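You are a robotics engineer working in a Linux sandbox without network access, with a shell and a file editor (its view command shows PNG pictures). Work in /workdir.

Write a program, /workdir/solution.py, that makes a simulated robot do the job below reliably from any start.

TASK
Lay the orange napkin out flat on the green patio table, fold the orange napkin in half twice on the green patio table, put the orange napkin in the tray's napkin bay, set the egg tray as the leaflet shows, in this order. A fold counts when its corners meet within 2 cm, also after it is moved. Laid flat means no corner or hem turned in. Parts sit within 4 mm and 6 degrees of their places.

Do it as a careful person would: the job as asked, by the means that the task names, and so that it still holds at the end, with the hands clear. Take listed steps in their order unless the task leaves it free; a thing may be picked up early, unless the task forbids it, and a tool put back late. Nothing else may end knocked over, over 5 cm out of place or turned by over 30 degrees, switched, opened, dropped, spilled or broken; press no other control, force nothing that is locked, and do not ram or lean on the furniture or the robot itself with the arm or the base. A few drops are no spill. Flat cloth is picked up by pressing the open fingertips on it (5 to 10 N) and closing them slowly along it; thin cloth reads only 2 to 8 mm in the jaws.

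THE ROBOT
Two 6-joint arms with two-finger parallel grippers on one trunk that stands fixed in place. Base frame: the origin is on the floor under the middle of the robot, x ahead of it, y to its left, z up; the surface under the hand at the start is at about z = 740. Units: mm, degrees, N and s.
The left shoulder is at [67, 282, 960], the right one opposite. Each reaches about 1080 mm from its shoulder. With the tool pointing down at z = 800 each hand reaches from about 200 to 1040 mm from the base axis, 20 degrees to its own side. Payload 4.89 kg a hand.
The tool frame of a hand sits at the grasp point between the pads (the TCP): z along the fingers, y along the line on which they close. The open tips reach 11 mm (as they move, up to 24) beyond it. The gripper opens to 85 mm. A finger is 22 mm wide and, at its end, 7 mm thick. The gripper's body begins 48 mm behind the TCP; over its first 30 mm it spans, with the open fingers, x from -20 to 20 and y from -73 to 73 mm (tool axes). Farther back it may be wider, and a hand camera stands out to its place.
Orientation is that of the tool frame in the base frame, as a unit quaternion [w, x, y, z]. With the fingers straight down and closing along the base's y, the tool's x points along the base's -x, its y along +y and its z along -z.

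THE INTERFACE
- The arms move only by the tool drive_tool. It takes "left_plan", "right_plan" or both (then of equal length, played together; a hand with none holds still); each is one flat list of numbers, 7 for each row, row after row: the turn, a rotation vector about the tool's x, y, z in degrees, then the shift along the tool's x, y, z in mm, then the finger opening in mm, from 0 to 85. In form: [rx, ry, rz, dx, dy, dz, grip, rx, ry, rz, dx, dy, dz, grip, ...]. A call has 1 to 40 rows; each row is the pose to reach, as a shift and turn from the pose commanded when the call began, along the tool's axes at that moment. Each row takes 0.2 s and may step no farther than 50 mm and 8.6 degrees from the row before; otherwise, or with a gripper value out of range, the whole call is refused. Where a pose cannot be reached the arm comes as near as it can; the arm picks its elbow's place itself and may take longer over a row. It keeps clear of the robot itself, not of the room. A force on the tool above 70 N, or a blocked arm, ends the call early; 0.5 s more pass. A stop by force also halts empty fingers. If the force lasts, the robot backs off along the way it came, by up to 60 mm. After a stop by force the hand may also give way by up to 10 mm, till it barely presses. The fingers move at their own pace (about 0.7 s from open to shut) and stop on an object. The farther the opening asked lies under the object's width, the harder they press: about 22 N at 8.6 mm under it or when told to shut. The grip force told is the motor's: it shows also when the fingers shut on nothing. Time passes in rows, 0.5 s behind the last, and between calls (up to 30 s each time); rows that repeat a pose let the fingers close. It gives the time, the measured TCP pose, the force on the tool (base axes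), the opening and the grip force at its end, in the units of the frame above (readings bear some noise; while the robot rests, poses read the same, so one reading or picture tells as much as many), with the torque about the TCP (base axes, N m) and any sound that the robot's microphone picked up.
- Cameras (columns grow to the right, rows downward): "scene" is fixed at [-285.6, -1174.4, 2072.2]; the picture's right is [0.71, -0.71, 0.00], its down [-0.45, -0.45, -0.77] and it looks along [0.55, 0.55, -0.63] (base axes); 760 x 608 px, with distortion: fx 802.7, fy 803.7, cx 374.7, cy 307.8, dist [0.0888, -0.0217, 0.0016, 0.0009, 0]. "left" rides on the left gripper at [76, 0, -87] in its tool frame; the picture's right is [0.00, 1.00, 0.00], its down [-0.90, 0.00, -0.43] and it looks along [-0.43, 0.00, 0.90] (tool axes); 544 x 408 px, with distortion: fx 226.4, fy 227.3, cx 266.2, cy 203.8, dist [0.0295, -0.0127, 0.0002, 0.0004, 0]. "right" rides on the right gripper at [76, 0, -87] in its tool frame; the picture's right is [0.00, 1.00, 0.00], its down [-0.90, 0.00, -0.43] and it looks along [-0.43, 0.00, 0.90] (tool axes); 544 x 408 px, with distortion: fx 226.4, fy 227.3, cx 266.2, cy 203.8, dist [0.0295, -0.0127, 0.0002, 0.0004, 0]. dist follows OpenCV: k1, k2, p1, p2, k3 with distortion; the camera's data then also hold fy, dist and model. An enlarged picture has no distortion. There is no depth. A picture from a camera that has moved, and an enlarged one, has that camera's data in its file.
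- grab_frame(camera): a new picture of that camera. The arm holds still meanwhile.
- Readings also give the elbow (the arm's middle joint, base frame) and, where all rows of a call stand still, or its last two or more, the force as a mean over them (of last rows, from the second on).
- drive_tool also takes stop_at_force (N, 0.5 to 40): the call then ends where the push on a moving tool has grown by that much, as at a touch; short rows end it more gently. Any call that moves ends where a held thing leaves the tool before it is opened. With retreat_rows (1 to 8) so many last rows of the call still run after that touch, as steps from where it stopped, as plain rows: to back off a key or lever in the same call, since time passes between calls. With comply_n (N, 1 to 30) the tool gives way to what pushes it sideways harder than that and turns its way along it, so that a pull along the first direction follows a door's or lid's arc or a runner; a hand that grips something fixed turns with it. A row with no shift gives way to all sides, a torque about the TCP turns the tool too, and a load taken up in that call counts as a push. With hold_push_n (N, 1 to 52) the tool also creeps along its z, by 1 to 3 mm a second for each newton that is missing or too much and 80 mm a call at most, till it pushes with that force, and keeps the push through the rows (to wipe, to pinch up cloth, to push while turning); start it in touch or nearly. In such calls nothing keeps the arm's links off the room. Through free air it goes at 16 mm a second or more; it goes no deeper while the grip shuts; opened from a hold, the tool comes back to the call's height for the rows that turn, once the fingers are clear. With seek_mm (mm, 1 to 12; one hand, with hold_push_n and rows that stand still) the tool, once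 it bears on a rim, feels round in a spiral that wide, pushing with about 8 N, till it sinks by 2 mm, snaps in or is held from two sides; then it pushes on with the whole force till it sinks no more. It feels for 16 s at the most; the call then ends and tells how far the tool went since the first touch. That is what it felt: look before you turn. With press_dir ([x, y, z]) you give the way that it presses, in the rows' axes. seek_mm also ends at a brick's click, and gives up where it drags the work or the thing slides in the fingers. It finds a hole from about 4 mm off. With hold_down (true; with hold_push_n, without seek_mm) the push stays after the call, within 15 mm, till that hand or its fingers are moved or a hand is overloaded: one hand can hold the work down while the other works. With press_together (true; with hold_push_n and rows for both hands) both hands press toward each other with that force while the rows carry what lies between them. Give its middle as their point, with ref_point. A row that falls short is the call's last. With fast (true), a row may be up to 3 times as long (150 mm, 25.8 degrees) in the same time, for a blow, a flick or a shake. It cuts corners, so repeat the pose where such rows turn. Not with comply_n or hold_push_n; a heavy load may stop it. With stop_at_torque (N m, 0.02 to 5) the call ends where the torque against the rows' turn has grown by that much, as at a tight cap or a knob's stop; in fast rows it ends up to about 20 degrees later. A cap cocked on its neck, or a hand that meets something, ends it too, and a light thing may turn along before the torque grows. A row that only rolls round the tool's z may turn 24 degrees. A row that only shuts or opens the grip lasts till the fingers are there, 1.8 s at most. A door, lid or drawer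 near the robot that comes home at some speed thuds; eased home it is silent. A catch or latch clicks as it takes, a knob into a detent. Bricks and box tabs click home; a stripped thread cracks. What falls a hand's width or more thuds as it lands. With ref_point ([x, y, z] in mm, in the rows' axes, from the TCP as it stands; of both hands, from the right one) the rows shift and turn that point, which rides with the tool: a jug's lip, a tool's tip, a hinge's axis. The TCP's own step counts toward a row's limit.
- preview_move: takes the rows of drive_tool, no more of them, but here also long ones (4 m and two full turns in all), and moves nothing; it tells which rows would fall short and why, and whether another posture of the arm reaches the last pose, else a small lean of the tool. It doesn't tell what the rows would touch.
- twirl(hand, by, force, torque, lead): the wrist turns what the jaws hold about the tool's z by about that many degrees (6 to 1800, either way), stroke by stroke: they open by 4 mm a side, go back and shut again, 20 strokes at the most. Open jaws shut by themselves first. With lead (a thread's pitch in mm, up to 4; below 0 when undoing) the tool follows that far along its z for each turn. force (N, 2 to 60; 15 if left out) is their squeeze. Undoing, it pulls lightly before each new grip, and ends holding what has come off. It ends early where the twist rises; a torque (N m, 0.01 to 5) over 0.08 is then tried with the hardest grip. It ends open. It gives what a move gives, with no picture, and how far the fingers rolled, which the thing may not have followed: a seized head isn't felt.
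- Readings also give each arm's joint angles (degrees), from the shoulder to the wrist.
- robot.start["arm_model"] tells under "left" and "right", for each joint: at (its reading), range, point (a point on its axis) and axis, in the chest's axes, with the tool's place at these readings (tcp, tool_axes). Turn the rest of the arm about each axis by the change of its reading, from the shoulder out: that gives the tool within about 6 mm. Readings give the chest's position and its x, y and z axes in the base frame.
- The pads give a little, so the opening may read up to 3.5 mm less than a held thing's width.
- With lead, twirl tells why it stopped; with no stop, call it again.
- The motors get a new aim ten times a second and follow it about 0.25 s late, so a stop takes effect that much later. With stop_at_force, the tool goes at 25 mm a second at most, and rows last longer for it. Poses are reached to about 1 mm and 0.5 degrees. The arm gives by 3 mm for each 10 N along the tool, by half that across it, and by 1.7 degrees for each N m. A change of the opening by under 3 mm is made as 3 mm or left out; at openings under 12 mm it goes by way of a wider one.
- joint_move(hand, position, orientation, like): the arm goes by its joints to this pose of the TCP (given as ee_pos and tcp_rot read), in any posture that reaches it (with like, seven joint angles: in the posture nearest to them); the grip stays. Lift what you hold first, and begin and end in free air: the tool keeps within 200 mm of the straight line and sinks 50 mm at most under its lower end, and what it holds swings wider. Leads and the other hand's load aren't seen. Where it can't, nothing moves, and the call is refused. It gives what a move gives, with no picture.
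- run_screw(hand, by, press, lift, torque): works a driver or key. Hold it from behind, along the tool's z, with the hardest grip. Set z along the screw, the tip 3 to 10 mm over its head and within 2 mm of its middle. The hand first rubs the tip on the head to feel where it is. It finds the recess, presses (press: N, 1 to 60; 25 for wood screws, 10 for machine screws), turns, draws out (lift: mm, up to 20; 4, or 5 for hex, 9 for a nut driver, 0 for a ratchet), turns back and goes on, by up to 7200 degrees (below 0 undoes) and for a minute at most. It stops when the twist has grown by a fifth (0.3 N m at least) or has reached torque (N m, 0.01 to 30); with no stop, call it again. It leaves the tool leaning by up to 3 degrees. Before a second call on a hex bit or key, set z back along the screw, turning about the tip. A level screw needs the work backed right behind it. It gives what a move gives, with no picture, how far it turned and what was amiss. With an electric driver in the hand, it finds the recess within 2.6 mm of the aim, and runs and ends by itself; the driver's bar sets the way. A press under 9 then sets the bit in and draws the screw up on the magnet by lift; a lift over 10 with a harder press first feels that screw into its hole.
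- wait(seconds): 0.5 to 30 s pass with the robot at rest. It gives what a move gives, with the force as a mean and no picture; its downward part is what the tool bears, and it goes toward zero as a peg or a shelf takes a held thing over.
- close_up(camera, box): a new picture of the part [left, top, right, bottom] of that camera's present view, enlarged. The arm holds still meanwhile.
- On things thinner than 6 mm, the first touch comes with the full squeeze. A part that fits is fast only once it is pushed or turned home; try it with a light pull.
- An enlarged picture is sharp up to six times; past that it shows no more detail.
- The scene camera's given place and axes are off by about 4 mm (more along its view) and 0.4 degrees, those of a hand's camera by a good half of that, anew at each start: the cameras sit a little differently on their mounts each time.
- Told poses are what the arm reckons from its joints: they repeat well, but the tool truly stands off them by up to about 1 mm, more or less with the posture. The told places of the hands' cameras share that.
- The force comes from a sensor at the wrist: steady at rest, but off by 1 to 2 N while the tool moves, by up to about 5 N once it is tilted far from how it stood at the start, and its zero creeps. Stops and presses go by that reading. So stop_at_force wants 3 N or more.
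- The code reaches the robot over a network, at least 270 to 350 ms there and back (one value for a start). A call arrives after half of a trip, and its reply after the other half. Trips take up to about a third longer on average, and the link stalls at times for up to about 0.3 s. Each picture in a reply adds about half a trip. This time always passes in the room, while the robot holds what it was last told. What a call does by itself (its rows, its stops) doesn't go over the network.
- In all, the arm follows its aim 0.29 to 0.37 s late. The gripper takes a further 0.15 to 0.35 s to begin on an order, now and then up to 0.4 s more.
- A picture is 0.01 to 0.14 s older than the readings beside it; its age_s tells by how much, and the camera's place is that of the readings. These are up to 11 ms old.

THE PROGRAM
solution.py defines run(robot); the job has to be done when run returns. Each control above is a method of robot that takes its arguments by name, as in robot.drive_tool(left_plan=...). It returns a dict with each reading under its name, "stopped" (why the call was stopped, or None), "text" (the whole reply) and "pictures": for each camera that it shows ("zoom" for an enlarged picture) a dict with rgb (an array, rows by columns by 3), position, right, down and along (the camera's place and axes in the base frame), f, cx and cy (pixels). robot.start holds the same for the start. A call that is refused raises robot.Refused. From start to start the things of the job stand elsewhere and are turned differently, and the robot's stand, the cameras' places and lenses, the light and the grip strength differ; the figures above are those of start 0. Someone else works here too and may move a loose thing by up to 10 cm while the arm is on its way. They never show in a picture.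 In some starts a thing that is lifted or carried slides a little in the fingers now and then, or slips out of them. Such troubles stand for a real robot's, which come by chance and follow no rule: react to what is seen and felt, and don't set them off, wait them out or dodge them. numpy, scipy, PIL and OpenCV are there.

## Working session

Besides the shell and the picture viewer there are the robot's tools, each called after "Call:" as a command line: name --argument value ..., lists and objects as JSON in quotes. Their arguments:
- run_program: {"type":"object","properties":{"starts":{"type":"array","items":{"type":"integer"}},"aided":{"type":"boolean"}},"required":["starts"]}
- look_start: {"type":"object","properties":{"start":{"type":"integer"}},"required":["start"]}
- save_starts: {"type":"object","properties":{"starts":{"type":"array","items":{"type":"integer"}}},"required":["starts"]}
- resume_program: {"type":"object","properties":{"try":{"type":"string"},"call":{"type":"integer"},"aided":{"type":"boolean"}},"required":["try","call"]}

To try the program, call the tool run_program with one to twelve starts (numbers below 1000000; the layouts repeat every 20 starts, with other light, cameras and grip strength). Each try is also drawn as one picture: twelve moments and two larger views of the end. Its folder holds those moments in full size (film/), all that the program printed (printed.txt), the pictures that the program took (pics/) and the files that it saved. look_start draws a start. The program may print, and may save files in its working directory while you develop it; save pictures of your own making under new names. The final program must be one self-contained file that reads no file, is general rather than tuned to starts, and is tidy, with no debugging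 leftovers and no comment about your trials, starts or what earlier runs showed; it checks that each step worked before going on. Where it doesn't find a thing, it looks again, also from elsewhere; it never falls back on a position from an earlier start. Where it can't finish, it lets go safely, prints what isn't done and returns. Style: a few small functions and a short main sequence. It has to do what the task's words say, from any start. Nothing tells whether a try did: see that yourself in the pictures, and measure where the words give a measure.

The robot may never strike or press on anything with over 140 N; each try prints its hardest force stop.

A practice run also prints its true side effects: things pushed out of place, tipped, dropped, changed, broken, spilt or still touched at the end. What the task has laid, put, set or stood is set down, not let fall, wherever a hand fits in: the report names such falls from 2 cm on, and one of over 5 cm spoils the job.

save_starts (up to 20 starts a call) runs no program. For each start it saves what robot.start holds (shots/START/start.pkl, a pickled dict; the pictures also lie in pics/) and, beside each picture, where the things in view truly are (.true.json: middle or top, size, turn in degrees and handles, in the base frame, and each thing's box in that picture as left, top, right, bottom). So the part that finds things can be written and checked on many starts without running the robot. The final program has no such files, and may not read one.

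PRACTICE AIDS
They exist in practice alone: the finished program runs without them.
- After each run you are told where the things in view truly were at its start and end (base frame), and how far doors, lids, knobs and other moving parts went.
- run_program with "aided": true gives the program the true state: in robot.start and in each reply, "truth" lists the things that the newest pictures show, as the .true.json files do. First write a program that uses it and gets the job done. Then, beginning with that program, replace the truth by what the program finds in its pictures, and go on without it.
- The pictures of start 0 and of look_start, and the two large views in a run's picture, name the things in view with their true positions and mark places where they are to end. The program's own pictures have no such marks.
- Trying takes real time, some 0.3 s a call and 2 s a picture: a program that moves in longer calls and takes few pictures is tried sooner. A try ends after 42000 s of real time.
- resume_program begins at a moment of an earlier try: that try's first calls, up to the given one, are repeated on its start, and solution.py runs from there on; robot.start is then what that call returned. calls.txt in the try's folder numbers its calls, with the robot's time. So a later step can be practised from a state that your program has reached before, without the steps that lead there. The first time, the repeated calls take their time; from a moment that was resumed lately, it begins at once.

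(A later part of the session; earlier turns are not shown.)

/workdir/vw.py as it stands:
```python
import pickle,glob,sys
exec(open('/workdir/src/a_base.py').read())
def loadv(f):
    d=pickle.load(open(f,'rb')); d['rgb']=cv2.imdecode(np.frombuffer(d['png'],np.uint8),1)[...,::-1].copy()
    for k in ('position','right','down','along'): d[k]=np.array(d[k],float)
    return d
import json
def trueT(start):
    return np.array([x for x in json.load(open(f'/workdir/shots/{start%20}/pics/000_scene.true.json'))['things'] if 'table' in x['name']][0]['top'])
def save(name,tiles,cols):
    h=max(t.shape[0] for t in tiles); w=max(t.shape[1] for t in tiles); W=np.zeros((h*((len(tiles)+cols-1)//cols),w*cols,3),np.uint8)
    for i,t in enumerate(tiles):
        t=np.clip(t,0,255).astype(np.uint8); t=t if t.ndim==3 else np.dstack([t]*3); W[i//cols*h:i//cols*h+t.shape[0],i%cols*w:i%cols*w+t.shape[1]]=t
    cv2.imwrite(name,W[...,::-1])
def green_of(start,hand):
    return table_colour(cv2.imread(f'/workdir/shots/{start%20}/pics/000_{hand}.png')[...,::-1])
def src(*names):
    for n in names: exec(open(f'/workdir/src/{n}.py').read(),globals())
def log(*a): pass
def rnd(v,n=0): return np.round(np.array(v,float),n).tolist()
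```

```bash
cd /workdir && sed -n 480,1040p solution.py
```

```text
def calibrate(arms, hand, measure):
    """Measure one spot with the hand turned both ways: half the difference is the camera's offset on its mount."""
    first, second = measure(90), measure(-90)
    if first is None or second is None or dist(first, second) > 16:
        return False
    arms.mount_error[hand] += tool(90).inv().apply(at((first - second) / 2, 0))
    return True


# ---------------------------------------------------------------- seeing and holding the napkin

NAPKIN = 315.0
HALF = NAPKIN / 2
CHECK = NAPKIN / 8
INSET = 16.0
SIGNS = tuple(itertools.product((-1, 1), repeat=2))
PATIENCE = 4500.0  # seconds after which the napkin is not begun anew
# Flat, after each fold and in the bay: the outline's size, the corners with a hem on top, how blunt these may be,
# how far inside them the hem may end, and how much more uneven the creased sides may be.
STAGES = (((318, 318), SIGNS, 11, (-15, 15), 0),
          ((162, 321), SIGNS[2:], 12, (-15, 14), 2),
          ((162, 162), SIGNS[2:3], 14, (-12, 14), 5),
          ((160, 160), SIGNS[:1], 14, (-12, 14), 8))


def cloth_in(plan, site):
    """Where a map shows the napkin. Its paler hem counts only where it can't be the tray's wood or the floor."""
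    orange = morph((plan.red > 0.55) & (plan.red - plan.blue > 0.85) & plan.seen, cv2.MORPH_OPEN, 5)
    hem = (plan.red - plan.blue > 0.42) & morph(orange, cv2.MORPH_DILATE, 25) & ~site.tray.covers(plan.xy, 6) & (plan.xy[..., 0] > site.front + 4)
    return morph(morph(orange | hem, cv2.MORPH_CLOSE, 11), cv2.MORPH_ERODE, 3) & plan.seen


def napkin_in(plan, site):
    """The napkin on a map, or None."""
    outlines = plan.blobs(cloth_in(plan, site), 6000)
    if not outlines:
        return None
    outline = max(outlines, key=area)
    return Sheet(plan, outline if cv2.contourArea(outline.astype(np.float32), True) > 0 else outline[::-1])


def aligned(plan, front):
    """The map, shifted so that it shows the table's front edge where that was felt."""
    rows = np.abs(plan.xy[:, 0, 0] - front) < 14
    green = plan.table[rows].sum(1) - plan.table[rows][0].sum()
    if green[-1] > 100:
        shift = front - plan.xy[rows, 0, 0][-1] - 0.5 + np.clip(green / green[-1], 0, 1).sum()
        plan.low[0] += shift
        plan.xy[..., 0] += shift
    return plan


def see_napkin(arms, site):
    """The napkin from above. The right hand looks while the left one holds the napkin."""
    low, high = np.array([site.front - 60, site.lane - 260]), np.array([site.front + 450, site.lane + 220])
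    busy = arms.holds(LEFT)
    for hand, height, wider in ((RIGHT, 520, 0), (RIGHT, 600, 150)) if busy else ((LEFT, 520, 0), (RIGHT, 560, 150), (LEFT, 600, 300)):
        pose = look_pose(arms, hand, at((low + high) / 2 - [40 * busy, 70 * busy], TABLE_Z), height)
        arms.move({hand: pose}) if busy else arms.bring(hand, pose)
        view = arms.picture(hand, box_points(low - wider, high + wider))
        sheet = napkin_in(aligned(Map(view, low - [35, 70 + wider], high + [70, 110 + wider]), site.front), site)
        if sheet:
            return sheet
    raise Unfinished("the napkin is not to be seen")


def turning(points):
    edges = np.roll(points, -1, 0) - points
    angles = np.degrees(np.arctan2(edges[:, 1], edges[:, 0]))
    return wrapped(angles - np.roll(angles, 1))


class Corner:
    """A corner of an outline: its point, and the directions and lengths of the edges that leave it."""

    def __init__(self, points, i):
        self.point = points[i]
        ends = [points[i - 1], points[(i + 1) % len(points)]]
        self.edges = [unit(end - self.point) for end in ends]
        self.lengths = [dist(end, self.point) for end in ends]
        self.angle = 180 - turning(points)[i]
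        self.out = unit(self.normal(0) + self.normal(1))
        self.square = math.exp(-((self.angle - 90) / 18) ** 2) * min(1, min(self.lengths) / 60)

    def normal(self, k):
        """The outward normal of edge k."""
        return across(self.edges[k]) * (-1 if k else 1)

    def on_edge(self, k, distance):
        return self.point + distance * self.edges[k], self.normal(k)


def corners_of(outline):
    """The outline's outward corners, without those at which it hardly bends."""
    points = cv2.approxPolyDP(outline.astype(np.float32), 4.0, True)[:, 0].astype(float)
    while len(points) > 4 and np.abs(turning(points)).min() < 20:
        points = np.delete(points, np.abs(turning(points)).argmin(), 0)
    return [corner for corner in (Corner(points, i) for i in range(len(points))) if corner.angle < 165]


class Sheet:
    """The napkin's anticlockwise outline on a map, taken as a rectangle with axes, sizes and corners, keyed by their signs."""

    def __init__(self, plan, outline):
        ahead = direction((box_of(outline)[3] + 45) % 90 - 45)
        self.plan, self.outline, self.axes = plan, outline, np.array([ahead, across(ahead)])
        local = outline @ self.axes.T
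        low, high = local.min(0), local.max(0)
        self.size, self.middle, self.area = high - low, (low + high) / 2 @ self.axes, area(outline)
        hull = cv2.convexHull(outline.astype(np.float32))
        self.dent, self.dent_at = max((cv2.pointPolygonTest(hull, tuple(point), True), tuple(point)) for point in outline[::4])
        self.corners, self.blunt, self.gap = {}, {}, 0.0
        for signs in SIGNS:
            gaps = np.linalg.norm(local - np.where(np.array(signs) > 0, high, low), axis=1)
            corner = (local[gaps < gaps.min() + 35] * signs).max(0) * signs
            self.corners[signs] = corner @ self.axes
            self.gap = max(self.gap, gaps.min())
            self.blunt[signs] = np.linalg.norm(local - corner, axis=1).min()

    def measures(self, size, within):
        """Whether it is a whole rectangle of this size."""
        off = max(*np.abs(self.size - size), self.gap / 2, 0.75 * max(self.blunt.values()))
        return off < within and self.area > np.prod(np.array(size) - 0.7 * within)

    def checks(self, signs, corner=None):
        """How far inside a corner the top layer ends along each axis, going by its checks, and how regular these are."""
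        steps = np.arange(20.0, 99.0)
        xy = (self.corners[signs] if corner is None else corner) - np.stack(np.meshgrid(steps, steps, indexing="ij"), -1) * signs @ self.axes
        red = cv2.remap(self.plan.red, ((xy - self.plan.low) / self.plan.cell)[..., ::-1].astype(np.float32), None, cv2.INTER_LINEAR)
        pale = np.clip(np.median(red) - red, 0, 0.3)
        pale = (pale - pale.mean()) / max(pale.std(), 1e-3)
        waves = [max(((lines * np.exp(2j * np.pi * (steps[:, None] - slant * steps) / CHECK)).mean()
                      for slant in np.linspace(-0.2, 0.2, 21)), key=abs) for lines in (pale, pale.T)]
        return np.angle(waves) / (2 * np.pi) * CHECK, np.abs(waves).min()

    def side(self, sign):
        """The near and the far end of the top layer's left or right side, as they would lie if they were quite flat."""
        far = self.corners[1, sign] - self.checks((1, sign))[0] * (1, sign) @ self.axes
        near = far - NAPKIN * self.axes[0]
        return near - self.checks((-1, sign), near)[0] * (-1, sign) @ self.axes, far

    def neat(self, stage, slack=0):
        """Whether it lies as it should at a stage: smooth, with nothing turned in and the top layer's corners on the others."""
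        size, tops, bluntest, (least, most), uneven = STAGES[stage]
        checks = {signs: self.checks(signs) for signs in self.corners}
        short = (np.array([checks[signs][0] for signs in tops]) - least) % CHECK + least
        blunt = max(gap - uneven * (signs not in tops) for signs, gap in self.blunt.items())
        faults = (np.abs(self.size - size).max() - 8 - uneven / 3, (self.size - short.min(0) - size).max() - 13 - uneven / 3,
                  self.dent - 10 - uneven, blunt - bluntest, short.max() - most, -short.min() - 10)
        return max(faults) < slack and min(regular for _, regular in checks.values()) > 0.26

    def spot(self, signs, axis, inset=INSET):
        """A point near a corner, on the edge that faces along an axis, and that edge's outward normal."""
        return self.corners[signs] - inset * signs[1 - axis] * self.axes[1 - axis], signs[axis] * self.axes[axis]

    def tip(self, signs):
        """A corner's tip and the direction in which it points."""
        out = unit(np.array(signs) @ self.axes)
        return self.corners[signs] - 5 * out, out


def pinning(grip, bite, drop, width, height):
    """The pose with the inner fingertip a bite inside the grip's edge, and the outer one lower than it by the drop."""
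    point, normal, yaw = grip
    slope = drop / (max(width, 8) + 7)
    tip = at(point - (bite - width / 2) * normal, TABLE_Z + height + abs(slope) * (width / 2 + 7))
    return by_tip(tip, leaning(yaw, -math.degrees(slope) * normal), width, width)


def touch_down(arms, hands, pose):
    """Lower the hands through pose(hand, height) till each touches. Gives the heights."""
    if len(hands) > 1:
        arms.move({h: pose(h, 8) for h in hands}, step=5, stop_at_force=5)
    for hand in hands:
        arms.go(hand, *pose(hand, -6), step=4, stop_at_force=3.5)
    return {h: arms.position(h)[2] - pose(h, 0)[0][2] for h in hands}


def pinch(arms, grips, bite=28):
    """For {hand: (point on the edge, outward normal, yaw)}: pin the cloth with one fingertip and draw the other up to it."""
    def pose(hand, height, width=bite + 8):
        return pinning(grips[hand], bite, 0.0, width, height)
    idle = {h: park_pose(h) for h in HANDS if not arms.holds(h)}
    arms.move(*({**idle, **{h: pose(h, height) for h in grips}} for height in (130, 36)))
    floor = touch_down(arms, grips, pose)
    if max(floor.values()) > 16:
        return False
    widths = [*np.linspace(bite + 8, 0, 9)[1:], 0]
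    arms.play({h: [pose(h, floor[h], w) for w in widths] for h in grips}, hold_push_n=7)
    arms.move({h: (arms.position(h) + 1.5 * UP, None, None) for h in grips}, rest=2)
    return all(map(arms.holds, grips))


def stroke(arms, spots, span=54):
    """For {hand: (point on the edge, outward normal)}: pin the cloth with one fingertip and sweep the other out to that edge.
    What is turned up lies down, and no layer is dragged along."""
    def pose(hand, height, width=14):
        return pinning((*spots[hand], closing_yaw(spots[hand][1], -75 * SIDE[hand])), span, -1.0, width, height)
    arms.move({**{h: park_pose(h) for h in HANDS}, **{h: pose(h, 130) for h in spots}}, {h: pose(h, 30) for h in spots})
    floor = touch_down(arms, spots, pose)
    widths = [14, 14, *range(14, span - 3, 4), span - 3, span - 3]
    arms.play({h: [pose(h, floor[h], w) for w in widths] for h in spots}, hold_push_n=6)
    arms.move({h: (arms.position(h) + 130 * UP, None, None) for h in spots})


def let_go(arms, site):
    """Free the hands. What still hangs from them is first laid down on the table."""
    def release(hands):
        if hands:
            low = {h: (at(arms.position(h), min(arms.position(h)[2], TABLE_Z + 80)) if arms.holds(h) else None, None, None) for h in hands}
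            high = {h: (at(arms.position(h), max(arms.position(h)[2], LOOK_Z)), None, None) for h in hands}
            arms.move(low, {h: (None, None, 40) for h in hands}, high, step=30)
            arms.move({h: park_pose(h) for h in hands})
    hanging = [h for h in HANDS if arms.holds(h) and arms.position(h)[2] > TABLE_Z + 170]
    release([h for h in HANDS if h not in hanging and arms.grip[h] < 50])
    if hanging:
        arms.move(*({h: (np.array([site.front + x, site.lane + 130 * SIDE[h] * (len(hanging) - 1), z]), None, None) for h in hanging}
                    for x, z in ((110, 1130), (130, 1000), (270, TABLE_Z + 50))), step=30)
    release(hanging)


# ---------------------------------------------------------------- laying the napkin flat

def take_corner(arms, site, outline, hint, missed):
    """With the left hand, pinch the tip of the napkin that looks most like one of its own corners. Notes a miss."""
    def handy(corner):
        free = not site.tray.covers(corner.point, 30) or np.abs(site.tray.axes @ (corner.point - site.tray.bay)).max() < BAY_HALF - 15
        return free and spare_reach(LEFT, at(corner.point, 880)) > 5 and corner.point[0] > site.front + 5

    def merit(corner):
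        near = 0 if hint is None else 1.5 * math.exp(-dist(corner.point, hint) / 30)
        tried = sum(dist(corner.point, point) < 25 for point in missed)
        return corner.square + near - 0.6 * tried + (180 - corner.angle + dist(corner.point, outline.mean(0))) / 300
    corner = max(filter(handy, corners_of(outline)), key=merit, default=None)
    point, out = (corner.point, corner.out) if corner else (outline.mean(0) + [0, 14], direction(90))
    taken = pinch(arms, {LEFT: (point, out, closing_yaw(out, 0))}, 28 + min(12 * len(missed), 24))
    missed.append(point)
    return taken


def tail_of(outline):
    """The outline's corner farthest to the right. Where its tip is curled, the corner that its flanks would form."""
    corner = min(corners_of(outline), key=lambda c: c.point[1])
    tip = outline[outline[:, 1] < outline[:, 1].min() + 8].mean(0)
    ring = np.roll(outline, -np.linalg.norm(outline - tip, axis=1).argmin(), 0)
    (a, b), (c, d) = ([side[np.argmax(np.linalg.norm(side - ring[0], axis=1) > r)] for r in (40, 85)] for side in (ring[::-1], ring))
    onward = np.linalg.lstsq(np.array([a - b, d - c]).T, c - a, rcond=None)[0][0]
    return corner if corner.angle < 120 else Corner(np.array([b, a + np.clip(onward, 0, 1.2) * (a - b), d]), 1)


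def lay_tail(arms, site, yaw, short=False):
    """Hang the napkin from the left hand and draw it out to the left, so that its farthest corner trails. Gives that corner."""
    def pose(out, height, lean):
        return {LEFT: by_tip(np.array([site.front + 125, site.lane + out, TABLE_Z + height]), tool(yaw, lean, -90))}
    lift = 250 if site.tray.covers(arms.position(LEFT)[:2]) and arms.position(LEFT)[2] < LOOK_Z else 60
    arms.move({LEFT: (arms.position(LEFT) + lift * UP, None, None), RIGHT: park_pose(RIGHT)}, pose(20, 400, 35), pose(-20, 500, 50), step=35)
    arms.move(pose(-170, 500, 55), step=25, rest=4)
    path = ((-150, 330, 55), (0, 170, 45), (140, 60, 35)) if short else ((-150, 460, 55), (110, 290, 45), (330, 120, 35))
    arms.move(*(pose(*stop) for stop in path), step=25)
    return tail_of(see_napkin(arms, site).outline) if arms.holds(LEFT) else None


def lay_across(arms, site, rotations, span, beyond):
    """Hang the napkin between both hands, draw it taut and drag it over the table's front edge to so far beyond its spot."""
    def poses(x, z, width):
        points = {h: np.array([x, site.lane + SIDE[h] * width / 2, z]) for h in HANDS}
        rise = next(r for r in range(0, 400, 10) if all(spare_reach(h, points[h] + r * UP, rotations[h]) < CRAMPED - 40 for h in HANDS))
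        return {h: (points[h] + rise * UP, rotations[h], None) for h in HANDS}
< truncated lines 271-300 >
...il.point
    far = int(tail.edges[1][0] > tail.edges[0][0])
    point, normal = tail.on_edge(far, min(75, tail.lengths[far] - 5))
    helper = closing_yaw(normal, 0)
    if not pinch(arms, {RIGHT: (point, normal, helper)}):
        return tail.point
    if not lay_across(arms, site, {LEFT: tool(yaw, 30, -90), RIGHT: tool(helper, 20, 90)}, 350, 90):
        return None
    slide_off(arms, [RIGHT])
    corner = min(corners_of(see_napkin(arms, site).outline), key=lambda c: c.point[0])
    point, normal = corner.on_edge(int(corner.edges[1][1] > corner.edges[0][1]), INSET)
    if not pinch(arms, {RIGHT: (point, normal, closing_yaw(normal, 45))}):
        return corner.point
    if lay_across(arms, site, {LEFT: tool(-90 if yaw else 90, 30, -90), RIGHT: tool(90)}, 272, 130):
        slide_off(arms, HANDS)
    return None


def near_hem(sheet):
    """The left and the right end of the napkin's near hem if that shows whole, or None."""
    if sheet.measures((NAPKIN - 10, NAPKIN), 32):
        return [sheet.corners[-1, side] + max(0, 1.4 * sheet.blunt[-1, side] - INSET) * sheet.axes[0] for side in (1, -1)]
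    near = sorted(corners_of(sheet.outline), key=lambda c: c.point[0])[:2]
    if abs(dist(near[0].point, near[1].point) - NAPKIN) < 14 and min(c.square for c in near) > 0.6:
        return sorted((c.point for c in near), key=lambda point: -point[1])
    return None


def spread_by_hem(arms, site, left, right):
    """Lay the napkin out by the ends of its near hem. That turns it over, and what was tucked under comes on top."""
    along = unit(left - right)
    grips = {h: (end - SIDE[h] * INSET * along, across(along), closing_yaw(across(along), -90 * SIDE[h]))
             for h, end in ((LEFT, left), (RIGHT, right))}
    if pinch(arms, grips) and lay_across(arms, site, {h: tool(-90 * SIDE[h]) for h in HANDS}, 282, 130):
        slide_off(arms, HANDS)


def smooth(arms, site, sheet):
    """Stroke turned-in side hems and the far hem outward, then what is still blunt or curled. Gives the sheet as it then lies."""
    (ahead, left), lack = sheet.axes, NAPKIN + 3 - sheet.size[1]
    for inset in (NAPKIN - 35, HALF, 20) if lack > 11 else ():
        stroke(arms, {h: (sheet.spot((-1, SIDE[h]), 1, inset)[0] + lack * SIDE[h] * left, SIDE[h] * left) for h in HANDS}, 80)
    stroke(arms, {h: (sheet.spot((-1, SIDE[h]), 0, 13)[0] + NAPKIN * ahead, ahead) for h in HANDS})
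    sheet = see_napkin(arms, site)
    spots = [(*sheet.tip(signs), gap) for signs, gap in sheet.blunt.items() if gap > 8]
    if sheet.dent > 7:
        outward = max((*sheet.axes, *-sheet.axes), key=lambda axis: axis @ (sheet.dent_at - sheet.middle))
        spots.append((sheet.dent_at + (sheet.dent + 3) * outward, outward, sheet.dent))
    for point, normal, gap in spots:
        stroke(arms, {LEFT if point[1] > site.lane else RIGHT: (point, normal)}, int(np.clip(2 * gap + 28, 60, 86)))
    return see_napkin(arms, site) if spots else sheet


def unfold(arms, site, sheet, signs):
    """Pinch up the top layer alone near its corner and spread the napkin from there. Gives a corner that it saw."""
    point, out = sheet.tip(signs)
    inside = 12 + np.clip(sheet.checks(signs)[0].max(), 0, 15)
    return spread_from_corner(arms, site) if pinch(arms, {LEFT: (point - inside * out, out, closing_yaw(out, 0))}) else None


def flatten(arms, site, hint=None):
    """Lay the napkin out flat in its lane, beginning at a corner near the hint. Gives the sheet."""
    missed, turned, smoothed = [], 0, 0
    while arms.reading["time"] < PATIENCE:
        let_go(arms, site)
        sheet = see_napkin(arms, site)
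        if sheet.measures((NAPKIN - 10, NAPKIN), 28) and dist(sheet.middle, site.spread) < 32:
            sheet, smoothed = smooth(arms, site, sheet), smoothed + 1
            if sheet.neat(0, smoothed // 2):
                return sheet
        hem = near_hem(sheet)
        turned = turned + 1 if hem and turned < 3 else 0
        if turned:
            spread_by_hem(arms, site, *hem)
        elif take_corner(arms, site, sheet.outline, hint, missed):
            hint = spread_from_corner(arms, site)
            if arms.holds(LEFT) or arms.grip[LEFT]:
                missed.clear()
    raise Unfinished("the napkin does not lie flat")


# ---------------------------------------------------------------- folding the napkin

SLACKS = (0, 0, 0.5, 1, 2, 3, 5, 8)  # by how much each attempt may miss a neat fold
OVERHANG = 17.0  # a hem that is slid farther out over the table's edge droops too much
MARGIN = 1.5  # how far before that edge the fingertips close
ROLL = (0, 4)  # how far each fold's upper half creeps on as it is let go
SLANT = 35.0


def slide(arms, spots, pivot, turn, place):
    """Press on the napkin at {hand: (point, yaw)} and slide a pivot of it to a place while turning it."""
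    def pose(hand, height, share=0.0):
        point, yaw = spots[hand]
        radius = dist(point, pivot) * direction(heading(point - pivot) + share * turn)
        return by_tip(at(pivot + share * (place - pivot) + radius, TABLE_Z + height), tool(yaw + share * turn), 56, 56)
    arms.move(*({h: pose(h, height) if h in spots else park_pose(h) for h in HANDS} for height in (130, 30)))
    floor = touch_down(arms, spots, pose)
    shares = np.linspace(0, 1, min(37, 2 + int(max(abs(turn) / 3.5, dist(place, pivot) / 8))))
    arms.play({h: [pose(h, floor[h], share) for share in (0, 0, *shares, 1)] for h in spots}, hold_push_n=5)
    arms.move({h: (arms.position(h) + 100 * UP, None, None) for h in spots})


def slide_out(arms, site, sheet, turn, skew=0.0):
    """Turn the sheet by so much from square and slide it till it stands out over the table's edge. Gives it as it then lies."""
    (ahead, left), (long, wide), middle, radius = sheet.axes, sheet.size > 1.5 * HALF, sheet.middle, HALF
    if long:
        ends = np.array([sheet.side(sign)[0] for sign in (1, -1)])
        ahead = across(unit(ends[1] - ends[0])) if wide else ahead
        middle = middle + (ends.mean(0) + HALF * ahead - middle) @ ahead * ahead
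        spots = {h: (middle + (106 * (SIDE[h] * left - ahead) if wide else 102 * SIDE[h] * ahead - 10 * left), 0) for h in HANDS}
    elif wide:
        spots = {h: (middle + 10 * ahead + 110 * SIDE[h] * left, 90) for h in HANDS}
    else:
        spots, radius = {LEFT: (middle, -turn / 2)}, 97
    place = np.array([site.front - OVERHANG + radius - skew / 2 * long, site.lane - np.clip(site.lane, -15, 55)])
    slide(arms, spots, middle, turn - heading(ahead), place)
    return see_napkin(arms, site)


def take_overhang(arms, grips, overhang):
    """For {hand: (point, rotation, droop)}: bring the lower finger up under the cloth that stands over the table's edge, and close.
    A hem that droops is lifted higher, till it points outward. Gives by how far each hand drew back to get a wedged hem straight."""
    def pose(hand, stop, opening):
        point, rotation, droop = grips[hand]
        back, height = np.add(path[stop], droop * np.array(bulge[stop]))
        width, closing, along = rotation.apply(np.eye(3))
        tip = at(point - [back + 11 * abs(width[0]), 0], TABLE_Z + height) - drawn[hand] * along
        return by_tip(tip + opening / 2 * np.sign(closing[2]) * closing, rotation, opening, opening)
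    path = ((-20, 120), (overhang + 20, 16), (overhang - 12, -30), (0, overhang - 40), (0, -8), (4, 2), (4, 2))
    bulge, drawn = ((0, 0), (0, 0), (0, 0), (0, 3), (3.5, 0), (0.5, 0), (-2, 12)), dict.fromkeys(grips, 0)
    arms.move(*({h: pose(h, stop, OPEN) if h in grips else park_pose(h) for h in HANDS} for stop in range(3)))
    arms.move(*({h: pose(h, stop, OPEN) for h in grips} for stop in range(3, 7)), step=10)
    openings = [OPEN, *np.linspace(OPEN, 14, 14), 14, 14, 14, 14]  # the fingers lag, so they get their orders two rows early
    arms.play({h: [(*pose(h, -1, now)[:2], soon) for now, soon in zip(openings, openings[2:])] + [(*pose(h, -1, 14)[:2], 0)] * 5 for h in grips})
    for hand in [*grips] * 2:
        if arms.width(hand) > 5.8:
            drawn[hand] += 4
            position, rotation, _ = pose(hand, -1, 14)
            arms.play({hand: [(arms.position(hand), rotation, 15)] * 3 + [(position, rotation, 15)] * 3 + [(position, rotation, 0)] * 5})
    return drawn


def slip_off(arms, hands):
    """Open the leaning hands without lowering their lower fingers, and draw them up and off the cloth along their pads."""
    def path(hand):
        closing = arms.rotation(hand).apply([0, 1, 0])
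        opened = arms.position(hand) + 10 * np.sign(closing[2]) * closing
        return [opened] * 4 + [opened + 34 * unit(UP - closing[2] * closing) + height * UP for height in (-5, 35, 85)]
    paths = {h: path(h) for h in hands}
    arms.move({h: (paths[h][0], None, 32) for h in hands}, rest=3)
    arms.move(*({h: (paths[h][k], None, None) for h in hands} for k in range(3, 7)), step=20)


class Fold:
    """The bringing of a sheet's near edge, which stands out over the table's edge, onto its far edge."""

    def __init__(self, site, sheet, second, skew):
        self.second, self.starts, self.ends, self.droops, self.off = second, {}, {}, {}, 0.0
        self.swerve = np.clip(sheet.middle[1] / (15 if second else 5), -12, 14)
        for hand in HANDS:
            near, far = (end - 28 * SIDE[hand] * sheet.axes[1] for end in sheet.side(SIDE[hand]))
            bite = site.front - MARGIN - near[0]
            self.off = max(self.off, abs(bite - skew / 2 + MARGIN - OVERHANG))
            self.starts[hand], self.ends[hand] = near + bite * sheet.axes[0], far + (skew - bite - ROLL[second]) * sheet.axes[0]
            hem = sheet.outline[np.abs(sheet.outline[:, 1] - near[1]) < 12, 0].min(initial=site.front)
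            self.droops[hand] = np.clip((hem - near[0] - 6) / 5, 0, 1)

    def rotation(self, hand, lean):
        """The pads stay parallel to the hem. On the short edge the wrists part, and the cameras face outward."""
        splay, yaw = (15, -90) if self.second else (0, 90)
        return Rotation.from_euler("xy", [self.swerve - splay * SIDE[hand], -lean], degrees=True) * tool(yaw * SIDE[hand])

    def pose(self, hand, degrees, lean):
        """A hand's pose so far along the arc, its fingers swinging round with the cloth till they lean back by so much."""
        start, end, (cos, sin) = self.starts[hand], self.ends[hand], direction(degrees)
        height = 8 + (9 + 2 * self.second) * degrees / 180 + 0.22 * dist(start, end) * (1 - abs(cos) + sin)
        tip = at((start + end) / 2 + cos * (start - end) / 2, TABLE_Z + height)
        return by_tip(tip, self.rotation(hand, np.interp(degrees, (30, 150), (SLANT, -lean))))

    def make(self, arms):
        """Swing the edge over, unless a hand has missed it or holds a single hem doubled."""
        drawn = take_overhang(arms, {h: (self.starts[h], self.rotation(h, SLANT), self.droops[h]) for h in HANDS}, OVERHANG)
        if all(arms.holds(h) and (self.second or arms.width(h) < 2.65) for h in HANDS):
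            self.ends = {h: self.ends[h] + [drawn[h], 0] for h in HANDS}
            lean = next((lean for lean in (42, 34, 26, 20) if min(spare_reach(h, *self.pose(h, 180, lean)[:2]) for h in HANDS) > 45), 14)
            arms.move(*({h: self.pose(h, degrees, lean) for h in HANDS} for degrees in range(15, 181, 15)), step=20)
        slip_off(arms, HANDS)


def try_fold(arms, site, sheet, second):
    """Make a fold, again if the sheet is left as it lay. Gives the sheet as it then lies."""
    skew = np.clip(sheet.checks((1, 1))[0][1] - sheet.checks((1, -1))[0][1], -10, 10) * second
    sheet = slide_out(arms, site, sheet, -90 * second, skew)
    for tolerance in (4.5, 5, 6, 7):
        if not sheet.measures((NAPKIN, HALF if second else NAPKIN), 30):
            break
        fold = Fold(site, sheet, second, skew)
        if fold.off < tolerance:
            fold.make(arms)
            let_go(arms, site)
            sheet = see_napkin(arms, site)
        else:
            sheet = slide_out(arms, site, sheet, 0, skew)
    return sheet


def carry_to_bay(arms, site, sheet):
    """Take all layers at the overhanging open corner, let the napkin hang and draw it backward into the bay, so that it lies taut."""
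    def pose(end, course, ahead, height, lean):
        return {LEFT: by_tip(at(end + ahead * direction(course), height), tool(course - 90, lean, course))}
    corner = min(sheet.corners.values(), key=lambda point: point[0])
    course = heading(sheet.middle - corner)
    start = corner + (site.front - MARGIN - corner[0]) * direction(course)
    take_overhang(arms, {LEFT: (start, tool(course - 90, SLANT, course), 0)}, 30)
    if arms.holds(LEFT):
        lift = [pose(start, course, ahead, TABLE_Z + height, lean) for ahead, height, lean in ((10, 50, SLANT), (50, 130, 20), (120, 250, 4))]
        course = heading(site.tray.axes.sum(0))
        end = site.tray.bay - (dist(start, sheet.middle) - 5) * direction(course)
        lay = ((240, 255, 4), (240, 200, 4), (185, 148, 12), (122, 90, 22), (70, 50, 32), (35, 32, SLANT), (0, 17, SLANT))
        hang, *lay = (pose(end, course, ahead, TRAY_FLOOR_Z + height, lean) for ahead, height, lean in lay)
        if not arms.move(*lift, hang, step=25, rest=3):
            arms.move(*lay, step=16)
    slip_off(arms, [LEFT])


def see_bay(arms, site):
    """The sheet as it shows from above the bay, or from above its lane if it isn't there. Notes anew where the tray is."""
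    low, high = site.tray.bay - 250, site.tray.bay + 150
    arms.bring(LEFT, look_pose(arms, LEFT, at(site.tray.bay - [25, 0], TRAY_FLOOR_Z), 420))
    view = arms.picture(LEFT, box_points(low, high))
    site.tray = tray_in(view) or site.tray
    sheet = napkin_in(Map(view, low, high, TRAY_FLOOR_Z + 2), site)
    return sheet if sheet and (sheet.outline > low + 4).all() else see_napkin(arms, site)


def in_bay(site, sheet):
    return np.abs((sheet.outline - site.tray.bay) @ site.tray.axes.T).max() < BAY_HALF + 3


def try_bay(arms, site, sheet):
    """Put the folded napkin into the bay, again if it is left as it lay. Gives the sheet as it then lies."""
    sheet = slide_out(arms, site, sheet, -135)
    for _ in range(3):
        carry_to_bay(arms, site, sheet)
        let_go(arms, site)
        sheet = see_bay(arms, site)
        if sheet.outline[:, 0].min() > site.front - 25 or not sheet.measures((HALF, HALF), 16):
            break
    return sheet


def stow_napkin(arms, site):
    """Lay the napkin flat, fold it twice and put it into the bay. Where a step turns out badly, unfold it and begin anew."""
    hint = None
    for slack in SLACKS:
        sheet, stage = try_fold(arms, site, flatten(arms, site, hint), False), 1
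        if sheet.neat(1, slack):
            sheet, stage = try_fold(arms, site, sheet, True), 2
        if stage == 2 and sheet.neat(2, slack):
            sheet, stage = try_bay(arms, site, sheet), 3
        if stage == 3 and sheet.neat(3, slack + 2) and in_bay(site, sheet):
```

```bash
cd /workdir && sed -n 1040,1464p solution.py
```

```text
        if stage == 3 and sheet.neat(3, slack + 2) and in_bay(site, sheet):
            return
        hint = unfold(arms, site, sheet, STAGES[stage][1][0]) if slack < SLACKS[-1] and sheet.area < 0.6 * NAPKIN ** 2 else None
    raise Unfinished("the napkin is not folded and in its bay")


# ---------------------------------------------------------------- the parts

class Kind:
    """A round part: its profile, where it is gripped, how far the tips go past that, its width there, its tilts at rest."""

    def __init__(self, colour, profile, grip, past, width, tilts):
        self.colour, self.grip, self.past, self.width, self.tilts = colour, grip, past, width, tilts
        self.height = profile[-1][0]
        self.points = np.array([at(radius * direction(turn), z - grip) for z, radius in profile for turn in range(0, 360, 9)])

    def tilted(self, lean):
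        """Its surface points, from the gripping point, when its top leans by a level vector in degrees."""
        return Rotation.from_rotvec(at(across(lean), 0), degrees=True).apply(self.points)

    def rise(self, tilt):
        """How high its gripping point is when it rests so tilted."""
        return -self.tilted((tilt, 0))[:, 2].min()

    def body(self, xy, floor, tilt=0.0, toward=0.0):
        return self.tilted(tilt * direction(toward)) + at(xy, floor + self.rise(tilt))


EGG = [(28 * (1 - c), 21.2 * s * (1 + 0.15 * c) * (1 + 0.065 * c * c)) for c, s in map(direction, range(0, 181, 10))]
POT = [(0, 15), (35, 15), (46, 12), (52, 7), (54, 2)]
LID = [(0, 16.5), (7, 23), (11, 23), (30, 8), (32, 5)]
KINDS = {
    "cup": Kind("blue", [(0, 19), (37, 23), (44, 23)], 39, 10, 46, (0, 84)),
    "egg": Kind("pale", EGG, 24, 6, 43, (0, 103)),
    "honey": Kind("ochre", [(0, 22), (44, 22)], 32, 12, 44, (0, 90)),
    "lid": Kind("ochre", LID, 26, 7, 15, (0,)),
    "salt": Kind("pale", POT, 32, 12, 30, (0, 90)),
    "pepper": Kind("dark", [(z, 0.9 * radius) for z, radius in POT], 32, 12, 30, (0, 90)),
}
UPSET = {  # the same parts after a fall: cup and pot on their mouths, the lid on its rim and knob
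    "cup": Kind("blue", [(0, 23), (7, 23), (44, 19)], 36, 10, 38, (0,)),
    "honey": Kind("ochre", [(0, 22), (44, 22)], 32, 12, 44, (0,)),
    "lid": Kind("ochre", LID, 9, 7, 46, (128,)),
}
YAWS = range(-90, 91, 15)
HOLES = {"left": (-72, 69, 20), "right": (-72, -69, 20), "middle": (-78, 0, 23), "front left": (-134, 40, 16), "front right": (-134, -40, 16)}
LEAFLET = [  # part, hole, height of its foot over the tray's floor, yaw of the hand
    ("cup", "left", 0, 0), ("cup", "right", 0, 0), ("egg", "left", 34, 0), ("egg", "right", 34, 0),
    ("honey", "middle", 0, 90), ("lid", "middle", 37, 90), ("salt", "front left", 0, 0), ("pepper", "front right", 0, 0),
]


def rests(colour, turn, hollow):
    """How a part of this colour may rest along an outline. A lying honey pot's ends look alike: the left one counts as its top."""
    for name, kind in (*KINDS.items(), *UPSET.items()):
        for tilt in kind.tilts if kind.colour == colour else ():
            if tilt:
                for step in {"honey": (0, 90), "lid": range(0, 360, 18)}.get(name, (0, 90, 180, 270)):
                    yield name, kind, tilt, turn % 90 + step
            elif colour != "ochre" or hollow == (kind is KINDS["honey"]):
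                yield name, kind, 0, 0


def identify(view, thing):
    """Find a thing again in a close view and tell its kind and pose. Gives whether it showed well and in the middle."""
    (z, least, test), floor = COLOURS[thing.colour], thing.floor
    plan = Map(view, thing.xy - 70, thing.xy + 70, z, 0.7)
    outlines = [o for o in plan.pieces(morph(morph(test(plan), cv2.MORPH_OPEN, 7), cv2.MORPH_CLOSE, 7), least) if box_of(o)[2] < 85]
    thing.name = None
    if not outlines:
        return False
    outline = min(outlines, key=lambda o: dist(o.mean(0), thing.xy) - area(o) ** 0.5 / 2)
    blob, (middle, _, _, turn) = plan.filled(outline), box_of(outline)
    thing.xy, off = middle, dist(middle, thing.xy)
    if off > 16:
        return False

    def shadow(points):
        return cv2.convexHull(onto(view, points, z).astype(np.float32))[:, 0].astype(float)
    guesses, hollow = [], np.percentile(plan.light[np.linalg.norm(plan.xy - middle, axis=2) < 14], 30) < -0.4
    for name, kind, tilt, toward in rests(thing.colour, turn, hollow):
        xy = 2 * middle - box_of(shadow(kind.body(middle, floor, tilt, toward)))[0]
        mask = plan.filled(shadow(kind.body(xy, floor, tilt, toward)))
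        guesses.append(((mask & blob).sum() / (mask | blob).sum() + 0.05 * (tilt == 0), name, kind, tilt, (*xy, floor, toward)))
    best = 0.75
    for overlap, name, kind, tilt, start in sorted(guesses, key=lambda guess: -guess[0])[:4]:
        values, share = fit(view, lambda v: kind.body(v[:2], v[2], tilt, v[3]), start, (4, 2, 1.2))
        score = overlap + share - abs(values[2] - floor) / 100
        if score > best:
            best, thing.name, thing.kind, thing.tilt, thing.xy, thing.toward = score, name, kind, tilt, values[:2], values[3]
    return thing.name is not None


def best_grasp(site, hand, thing, xy, yaws=YAWS):
    """The yaw and forward lean of the hand that reach a point and leave the fingers most room."""
    def merit(grasp):
        yaw, lean = grasp
        room = min(site.room(xy + out * direction(yaw + 90), thing) for out in (-48, -34, 34, 48))
        return min(room, 30) - abs(yaw) / 30 - lean / 2 + 5 * min(0, spare_reach(hand, at(xy, 830), tool(yaw, lean, yaw)) - 15)
    return max(itertools.product(yaws, (0, 14, 26)), key=merit)


def look_yaw(site, hand, xy, wanted):
    """A yaw near the wanted one at which a hand that looks down at a point is in reach and short of the leaflet."""
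    def cost(yaw):
        tcp = at(xy + 76 * direction(yaw), LOOK_Z)
        return abs(yaw - wanted) / 15 + max(0, tcp[0] - site.front - 435) + max(0, 15 - spare_reach(hand, tcp))
    return min(range(-135, 136, 15), key=cost)


def examine(arms, site, hand, thing, yaw=None):
    """Look at a thing from above, following it if it isn't quite there. Gives its place if it is a part."""
    for _ in range(3):
        before, thing.floor = thing.xy, INSERT_Z - 6 if site.tray.covers(thing.xy) else TABLE_Z
        view = look_down(arms, hand, before, look_yaw(site, hand, before, best_grasp(site, hand, thing, before)[0]) if yaw is None else yaw)
        if identify(view, thing):
            return thing.xy
        if dist(before, thing.xy) < 8:
            break
    return None


def hand_for(xy):
    return LEFT if xy[1] > -200 and spare_reach(LEFT, at(xy, 830)) > 80 else RIGHT


def find_part(arms, site, name):
    """A loose part of this kind, just measured by the hand that is to take it."""
    for looker, shift in ((None, None), (RIGHT, (0, 0)), (LEFT, (0, 0)), (RIGHT, (70, -150)), (LEFT, (70, 150)), (RIGHT, (-60, 130))):
        if looker:
            site.survey(arms, looker, shift)
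        loose = [t for t in site.things if t.colour == KINDS[name].colour and not t.placed and t.name in (name, None)]
        for thing in sorted(loose, key=lambda t: (t.name is None, t.likeness.get(name, 0) < 0, -t.xy[1])):
            hand = hand_for(thing.xy)
            if examine(arms, site, hand, thing) is None:
                site.things.remove(thing)
                break
            if thing.name == name:
                return hand, thing
    raise Unfinished(f"the {name} is not to be seen")


def hold_pose(kind, point, yaw, lean=0.0, back=0.0, grip=None):
    rotation = tool(yaw, lean, yaw)
    return by_tip(point + (kind.past - back) * rotation.apply(UP), rotation, grip, kind.width)


def withdraw(arms, hand, opening):
    """Open the fingers, draw them back along their length and rise."""
    arms.go(hand, grip=opening)
    clear = arms.position(hand) - 45 * arms.rotation(hand).apply(UP)
    arms.move({hand: (clear, None, None)}, {hand: (at(clear, LOOK_Z), None, None)}, step=30)


def gripped(arms, hand, kind):
    return abs(arms.width(hand) - kind.width + 1.5) < 4.5


def pick(arms, hand, thing, yaw, lean=0.0):
    kind = thing.kind
    point, opening = at(thing.xy, thing.floor + kind.rise(thing.tilt)), kind.width + 18
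    above = hold_pose(kind, point, yaw, lean, 45, opening)
    arms.move({hand: (at(above[0], max(above[0][2], LOOK_Z - 15)), above[1], opening)}, {hand: above}, step=30)
    arms.move(*({hand: hold_pose(kind, point, yaw, lean, back)} for back in (40, 0)), step=5, stop_at_force=5)
    blocked = arms.position(hand)[2] > hold_pose(kind, point, yaw, lean)[0][2] + 8
    if not blocked:
        arms.go(hand, grip=max(kind.width - 10, 0))
    if blocked or not gripped(arms, hand, kind):
        withdraw(arms, hand, opening)
        return False
    return True


def carry(arms, site, hand, thing, point, yaw, lean=0.0):
    """Take the held part over whatever is in the way to just above a point. Gives whether it is still held."""
    kind, start = thing.kind, arms.position(hand)
    end, rotation, _ = hold_pose(kind, point + 18 * UP, yaw, lean)
    way, blend = np.linspace(start, end, int(dist(start, end) / 27) + 2), Arms.blend(arms.rotation(hand), rotation)[0]
    heights = maximum_filter1d([site.highest(xy, thing) + kind.grip + 30 for xy in way], 3, mode="nearest")
    heights[-2:] = np.maximum(heights[-2:], end[2])
    stops = [(at(xy, z), blend(share), None) for xy, z, share in zip(way, heights, np.linspace(0, 1, len(way)))]
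    arms.move(*({hand: stop} for stop in stops + [(end, None, None)]), step=28)
    return gripped(arms, hand, kind)


def lower(arms, hand, kind, point, yaw, lean=0.0, beyond=1.0):
    """Lower the held part till it touches or is there. Gives how far above the point it stopped."""
    end, rotation, _ = hold_pose(kind, point, yaw, lean)
    arms.move(*({hand: (at(end, z), rotation, None)} for z in (arms.position(hand)[2] - 1, end[2] - beyond)), step=1.7, stop_at_force=3)
    return arms.position(hand)[2] - end[2]


def put_down(arms, site, hand, thing, spot, tilt, yaw, lean):
    """Set the held part on a spot of the table."""
    kind = thing.kind
    point = at(spot, TABLE_Z + kind.rise(tilt))
    if carry(arms, site, hand, thing, point, yaw, lean):
        lower(arms, hand, kind, point, yaw, lean, 1 if thing.floor == TABLE_Z else 8)
        thing.xy = spot
    withdraw(arms, hand, kind.width + 16)


def shift_part(arms, site, hand, thing, spot):
    """Move a part to a spot of the table. One that lies is laid with its top to the left. Gives whether it could be picked up."""
    yaw, lean = best_grasp(site, hand, thing, thing.xy, [(thing.toward + 90) % 180 - 90] if thing.tilt else YAWS)
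    if thing.tilt:
        end_yaw = wrapped(90 + yaw - thing.toward)
    else:
        end_yaw = yaw if lean else best_grasp(site, hand, thing, spot)[0]
    picked = pick(arms, hand, thing, yaw, lean)
    if picked:
        put_down(arms, site, hand, thing, spot, thing.tilt, end_yaw, lean)
    return picked


def stand_up(arms, site, thing):
    """Stand up a part that lies with its top to the left. What a quarter turn leaves leaning tips onto its foot by itself."""
    turn = min(thing.tilt, 90)
    if pick(arms, LEFT, thing, wrapped(thing.toward + 180), 31):
        put_down(arms, site, LEFT, thing, thing.xy, thing.tilt - turn, 90, 31 - turn)


def lay_down(arms, site, thing):
    """Lay a part that stands on its mouth down, with its top to the left."""
    if pick(arms, LEFT, thing, 90, -59):
        put_down(arms, site, LEFT, thing, thing.xy + [-15, 25], 90, 90, 31)


def clear_lane(arms, site):
    """Move the parts that stand in the napkin's way to the right end of the table."""
    def aside(xy):
        return site.lane - 570 < xy[1] < site.lane - 315 and spare_reach(RIGHT, at(xy, 830)) > 30
    strangers, calibrated = [], False
    for _ in range(14):
        site.survey(arms, RIGHT)
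        close = [t for t in site.things if -290 < t.xy[1] - site.lane < 200 and all(dist(t.xy, xy) > 25 for xy in strangers)]
        if not calibrated and site.things:
            mark = min(site.things, key=lambda t: dist(t.xy, arm_base(RIGHT)) + 500 * (t.colour != "blue"))
            calibrated = calibrate(arms, RIGHT, lambda yaw: examine(arms, site, RIGHT, mark, yaw))
        if not close:
            return
        for thing in sorted(close, key=lambda t: t.xy[1]):
            noted = thing.xy
            if examine(arms, site, RIGHT, thing) is None:
                strangers.append(noted)
                break
            shift_part(arms, site, RIGHT, thing, site.free_spot(thing, thing.xy, 62, aside))
    raise Unfinished("there is no room for the napkin")


def upright(thing):
    return thing.kind is KINDS[thing.name] and not thing.tilt


def handy_spot(site, thing):
    """A roomy spot in the middle of the table, which both hands reach."""
    def between(xy):
        return hand_for(xy) == LEFT and spare_reach(RIGHT, at(xy, 830)) > 30
    return site.free_spot(thing, np.array([site.front + 130, site.lane - 50]), 80 if upright(thing) else 110, between)


def make_room(arms, site, hand, thing):
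    """Move away the loose parts that stand so near to a thing that they may be in the fingers' way."""
    for other in site.things:
        if other is not thing and not other.placed and dist(other.xy, thing.xy) < 75 and examine(arms, site, hand, other) is not None:
            shift_part(arms, site, hand, other, handy_spot(site, other))


def fetch(arms, site, name):
    """Find a part and make it ready for the left hand: in its reach and, unless it is an egg, upright."""
    for _ in range(10):
        hand, thing = find_part(arms, site, name)
        askew = thing.tilt and abs(wrapped(thing.toward - 90)) > 30
        hemmed_in = not upright(thing) and site.room(thing.xy, thing) < 90
        if hand == RIGHT or askew or hemmed_in or site.tray.covers(thing.xy):
            if not shift_part(arms, site, hand, thing, handy_spot(site, thing)):
                make_room(arms, site, hand, thing)
        elif upright(thing) or name == "egg":
            return thing
        else:
            (stand_up if thing.tilt else lay_down)(arms, site, thing)
    raise Unfinished(f"the {name} could not be picked up")


def see_hole(arms, site, hole, yaw):
    """The exact place of an empty hole, by the edges of its mouth and of its floor, or None."""
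    *offset, radius = HOLES[hole]
    xy, score = site.tray.spot(offset), 0
    view = look_down(arms, LEFT, xy, yaw)
    for z in (INSERT_Z, TRAY_FLOOR_Z):
        plan = Map(view, xy - 40, xy + 40, z, 0.2)
        image = np.dstack([plan.red, plan.blue, 0.4 * plan.light])
        for turn in range(0, 360, 5):
            inner, outer = (np.round(140 + r * direction(turn) / 0.2).astype(int) for r in (radius - 0.5, radius + 0.5))
            step = image[inner[0]:, inner[1]:][:121, :121] - image[outer[0]:, outer[1]:][:121, :121]
            score = score + np.minimum(np.linalg.norm(step, axis=2), 0.15)
    found = plan.xy[140:261, 140:261].reshape(-1, 2)[cv2.GaussianBlur(score, (0, 0), 1).argmax()]
    if score.max() < 2.6 * np.median(score):
        return None
    site.tray = Tray(found, heading(site.tray.axes[0]), offset)
    return found


def calibrate_left(arms, site):
    for _ in range(3):
        if calibrate(arms, LEFT, lambda yaw: see_hole(arms, site, "middle", yaw)):
            return
        site.tray = find_tray(arms)[0]
    raise Unfinished("the tray's holes are not to be seen")


def see_placed(arms, name, xy, foot, yaw):
    """The exact place of a part that should stand upright at this place and height, or None."""
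    kind, view = KINDS[name], look_down(arms, LEFT, xy, yaw)
    values, share = fit(view, lambda v: kind.body(v[:2], v[2]), (*xy, foot), (4, 2, 1.2))
    top = Map(view, xy - 8, xy + 8, foot + 35)
    if COLOURS[kind.colour][2](top).mean() < 0.3 or kind.colour == "ochre" and (np.median(top.light) < -0.8) != (name == "honey"):
        return None
    if kind.colour == "dark":  # its outline hardly shows against the insert
        return xy if share > 0.25 and dist(values, xy) < 7 else None
    return values[:2] if share > 0.35 and dist(values, xy) < 4 and abs(values[2] - foot) < 21 else None


def see_lean(arms, egg):
    """Measure from two sides how an egg leans in its cup. Gives whether it is there."""
    kind, mount = KINDS["egg"], arms.mount[LEFT]
    point, lean = at(egg.xy, egg.floor + kind.grip), egg.tilt * direction(egg.toward)
    for yaw in (90, 0):
        rotation, side = tool(yaw, 20, yaw), direction(yaw + 90)
        arms.go(LEFT, point - rotation.apply(mount["position"] + 210 * mount["along"]), rotation, OPEN)
        view = arms.picture(LEFT, box_points(egg.xy - 55, egg.xy + 55, point[2]))
        values, share = fit(view, lambda v: kind.tilted(lean + v[3] * side) + v[:3], (*point, 0), (5, 3, 1.5, 1.2))
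        if share < 0.45 or dist(values, point) > 12:
            return False
        lean = lean + values[3] * side
    egg.tilt, egg.toward = np.linalg.norm(lean), heading(lean)
    return True


def straighten(arms, egg):
    """Turn an egg in its cup, grip by grip, till it stands straight. Gives whether it does."""
    kind = KINDS["egg"]
    for _ in range(6):
        if not see_lean(arms, egg):
            return False
        if egg.tilt < 3.5:
            return True
        yaw = (egg.toward + 90) % 180 - 90
        half = min(egg.tilt / 2, 26) * round(direction(yaw) @ direction(egg.toward))
        if pick(arms, LEFT, egg, yaw, -half):
            point = at(egg.xy, egg.floor + kind.grip)
            arms.move(*({LEFT: hold_pose(kind, point + 10 * UP, yaw, lean)} for lean in (-half, half)), step=10)
            lower(arms, LEFT, kind, point, yaw, half, 2)
            withdraw(arms, LEFT, kind.width + 12)
            egg.tilt -= 2 * abs(half)
    return False


def seat(arms, kind, point, yaw, lean):
    """Lower the held part home; where it meets a rim, lift it and try a little aside. Gives whether it went in."""
    for shift in [(0, 0)] + [1.3 * direction(turn) for turn in (0, 180, 120, 300, 240, 60)]:
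        arms.go(LEFT, *hold_pose(kind, point + at(shift, 16), yaw, lean))
        short = lower(arms, LEFT, kind, point + at(shift, 0), yaw, lean)
        if short < 5:
            return True
    return False


def set_part(arms, site, name, hole, rise, yaw, under):
    """Set one part into its hole, or onto the part that is in that hole. Gives the part."""
    kind, foot = KINDS[name], TRAY_FLOOR_Z + rise
    for _ in range(6):
        thing = fetch(arms, site, name)
        xy = see_placed(arms, under.name, site.tray.spot(HOLES[hole][:2]), TRAY_FLOOR_Z, yaw) if under else see_hole(arms, site, hole, yaw)
        if xy is None:
            site.tray = find_tray(arms)[0]
            continue
        grasp, lean = ((thing.toward, -38), 26) if thing.tilt else (best_grasp(site, LEFT, thing, thing.xy)[:1], 0)
        point = at(xy, foot + kind.grip)
        if not pick(arms, LEFT, thing, *grasp):
            continue
        if not (carry(arms, site, LEFT, thing, point, yaw, lean) and seat(arms, kind, point, yaw, lean)):
            put_down(arms, site, LEFT, thing, handy_spot(site, thing), thing.tilt, grasp[0], -38 if thing.tilt else 0)
            continue
        withdraw(arms, LEFT, kind.width + 12)
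        thing.xy, thing.floor, thing.tilt, thing.toward = xy, foot, max(thing.tilt - 64, 0), yaw
        if straighten(arms, thing) if name == "egg" else see_placed(arms, name, xy, foot, yaw) is not None:
            thing.placed, thing.top = True, foot + kind.height
            return thing
    raise Unfinished(f"the {name} is not in its place")


def set_tray(arms, site):
    site.survey(arms, RIGHT)
    holes = {}
    for name, hole, rise, yaw in LEAFLET:
        holes[hole] = set_part(arms, site, name, hole, rise, yaw, holes.get(hole))


# ---------------------------------------------------------------- the job

def leave(arms, site):
    """Set down whatever is still held and take the hands away."""
    for hand in HANDS:
        if arms.holds(hand) and arms.width(hand) > 10:
            arms.go(hand, at(arms.position(hand), TABLE_Z + 20), step=4, stop_at_force=3)
            withdraw(arms, hand, arms.width(hand) + 15)
    if site:
        let_go(arms, site)
    arms.move({h: park_pose(h) for h in HANDS})


def run(robot):
    arms, site, undone = Arms(robot), None, ["fold the napkin and put it in the bay", "set the egg tray"]
    try:
        site = Site(arms)
        calibrate_left(arms, site)
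        clear_lane(arms, site)
        feel_front(arms, site)
        stow_napkin(arms, site)
        undone.pop(0)
        set_tray(arms, site)
    except (Unfinished, robot.Refused) as trouble:
        print(f"Not done: {'; '.join(undone)} ({trouble})")
    leave(arms, site)
```

```bash
cd /workdir && ./un.py -m runs/053_start*
```

```text
144 ...... 185:F99 196:F99 207:F99 216:F99 227:F99 238:F99 247:F99 262:F99 277:F0 286:F-1 292:F-3 e 312:H-5 e 331:Q-3 e 350:B-3  | close views 43 
145 .. 120:F99 129:F-3 e 150:H-3 e 171:Q-6 e 190:B-6  | close views 45 
146  208:B-6  | close views 46 
147 .. 139:F99 149:F99 160:F99 172:F3 181:F0 192:F2 208:F5 216:F-1 223:F-3 e 243:H-4 e 263:Q-5 e 282:B-6  | close views 45 
148 .. 131:F5 141:F2 148:F-1 e 169:H-4 e 189:Q2 ..e 272:F3 280:F2 287:F-1 e 306:H-5 e 326:Q-6 e 344:B-6  | close views 44 
149 ... 163:F-3 172:F-5 e 193:H-6 e 213:Q-6 e 232:B-6  | close views 45 
150 . 137:F9 146:F-2 e 167:H-6 e 188:Q-6 e 208:B-6  | close views 48 
151 . 84:F9 94:F11 101:F10 118:F10 128:F10 135:F-4 e 156:H-2 e 177:Q-6 e 196:B-6  | close views 39 
152 .. 121:F3 130:F-2 e 151:H-4 e 172:Q-6 e 191:B-6  | close views 41 
153 .. 126:F3 136:F6 143:F2 159:F4 168:F3 175:F-5 e 196:H-5 e 216:Q-6 e 235:B-6  | close views 41 
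154 .. 143:F99 152:F99 164:F99 175:F3 184:F1 195:F3 206:F3 215:F3 226:F3 237:F4 246:F4 261:F2 e 281:H8 . 342:F99 . 376:F0 385:F-4 e 404:H-3 e 423:Q-4 e 441:B-6  | close views 45 
155 ..e 168:F3 177:F7 184:F7 199:F8 208:F4 215:F-1 e 235:H-1 ee 263:Q-4 e 282:B-5  | close views 42 
```

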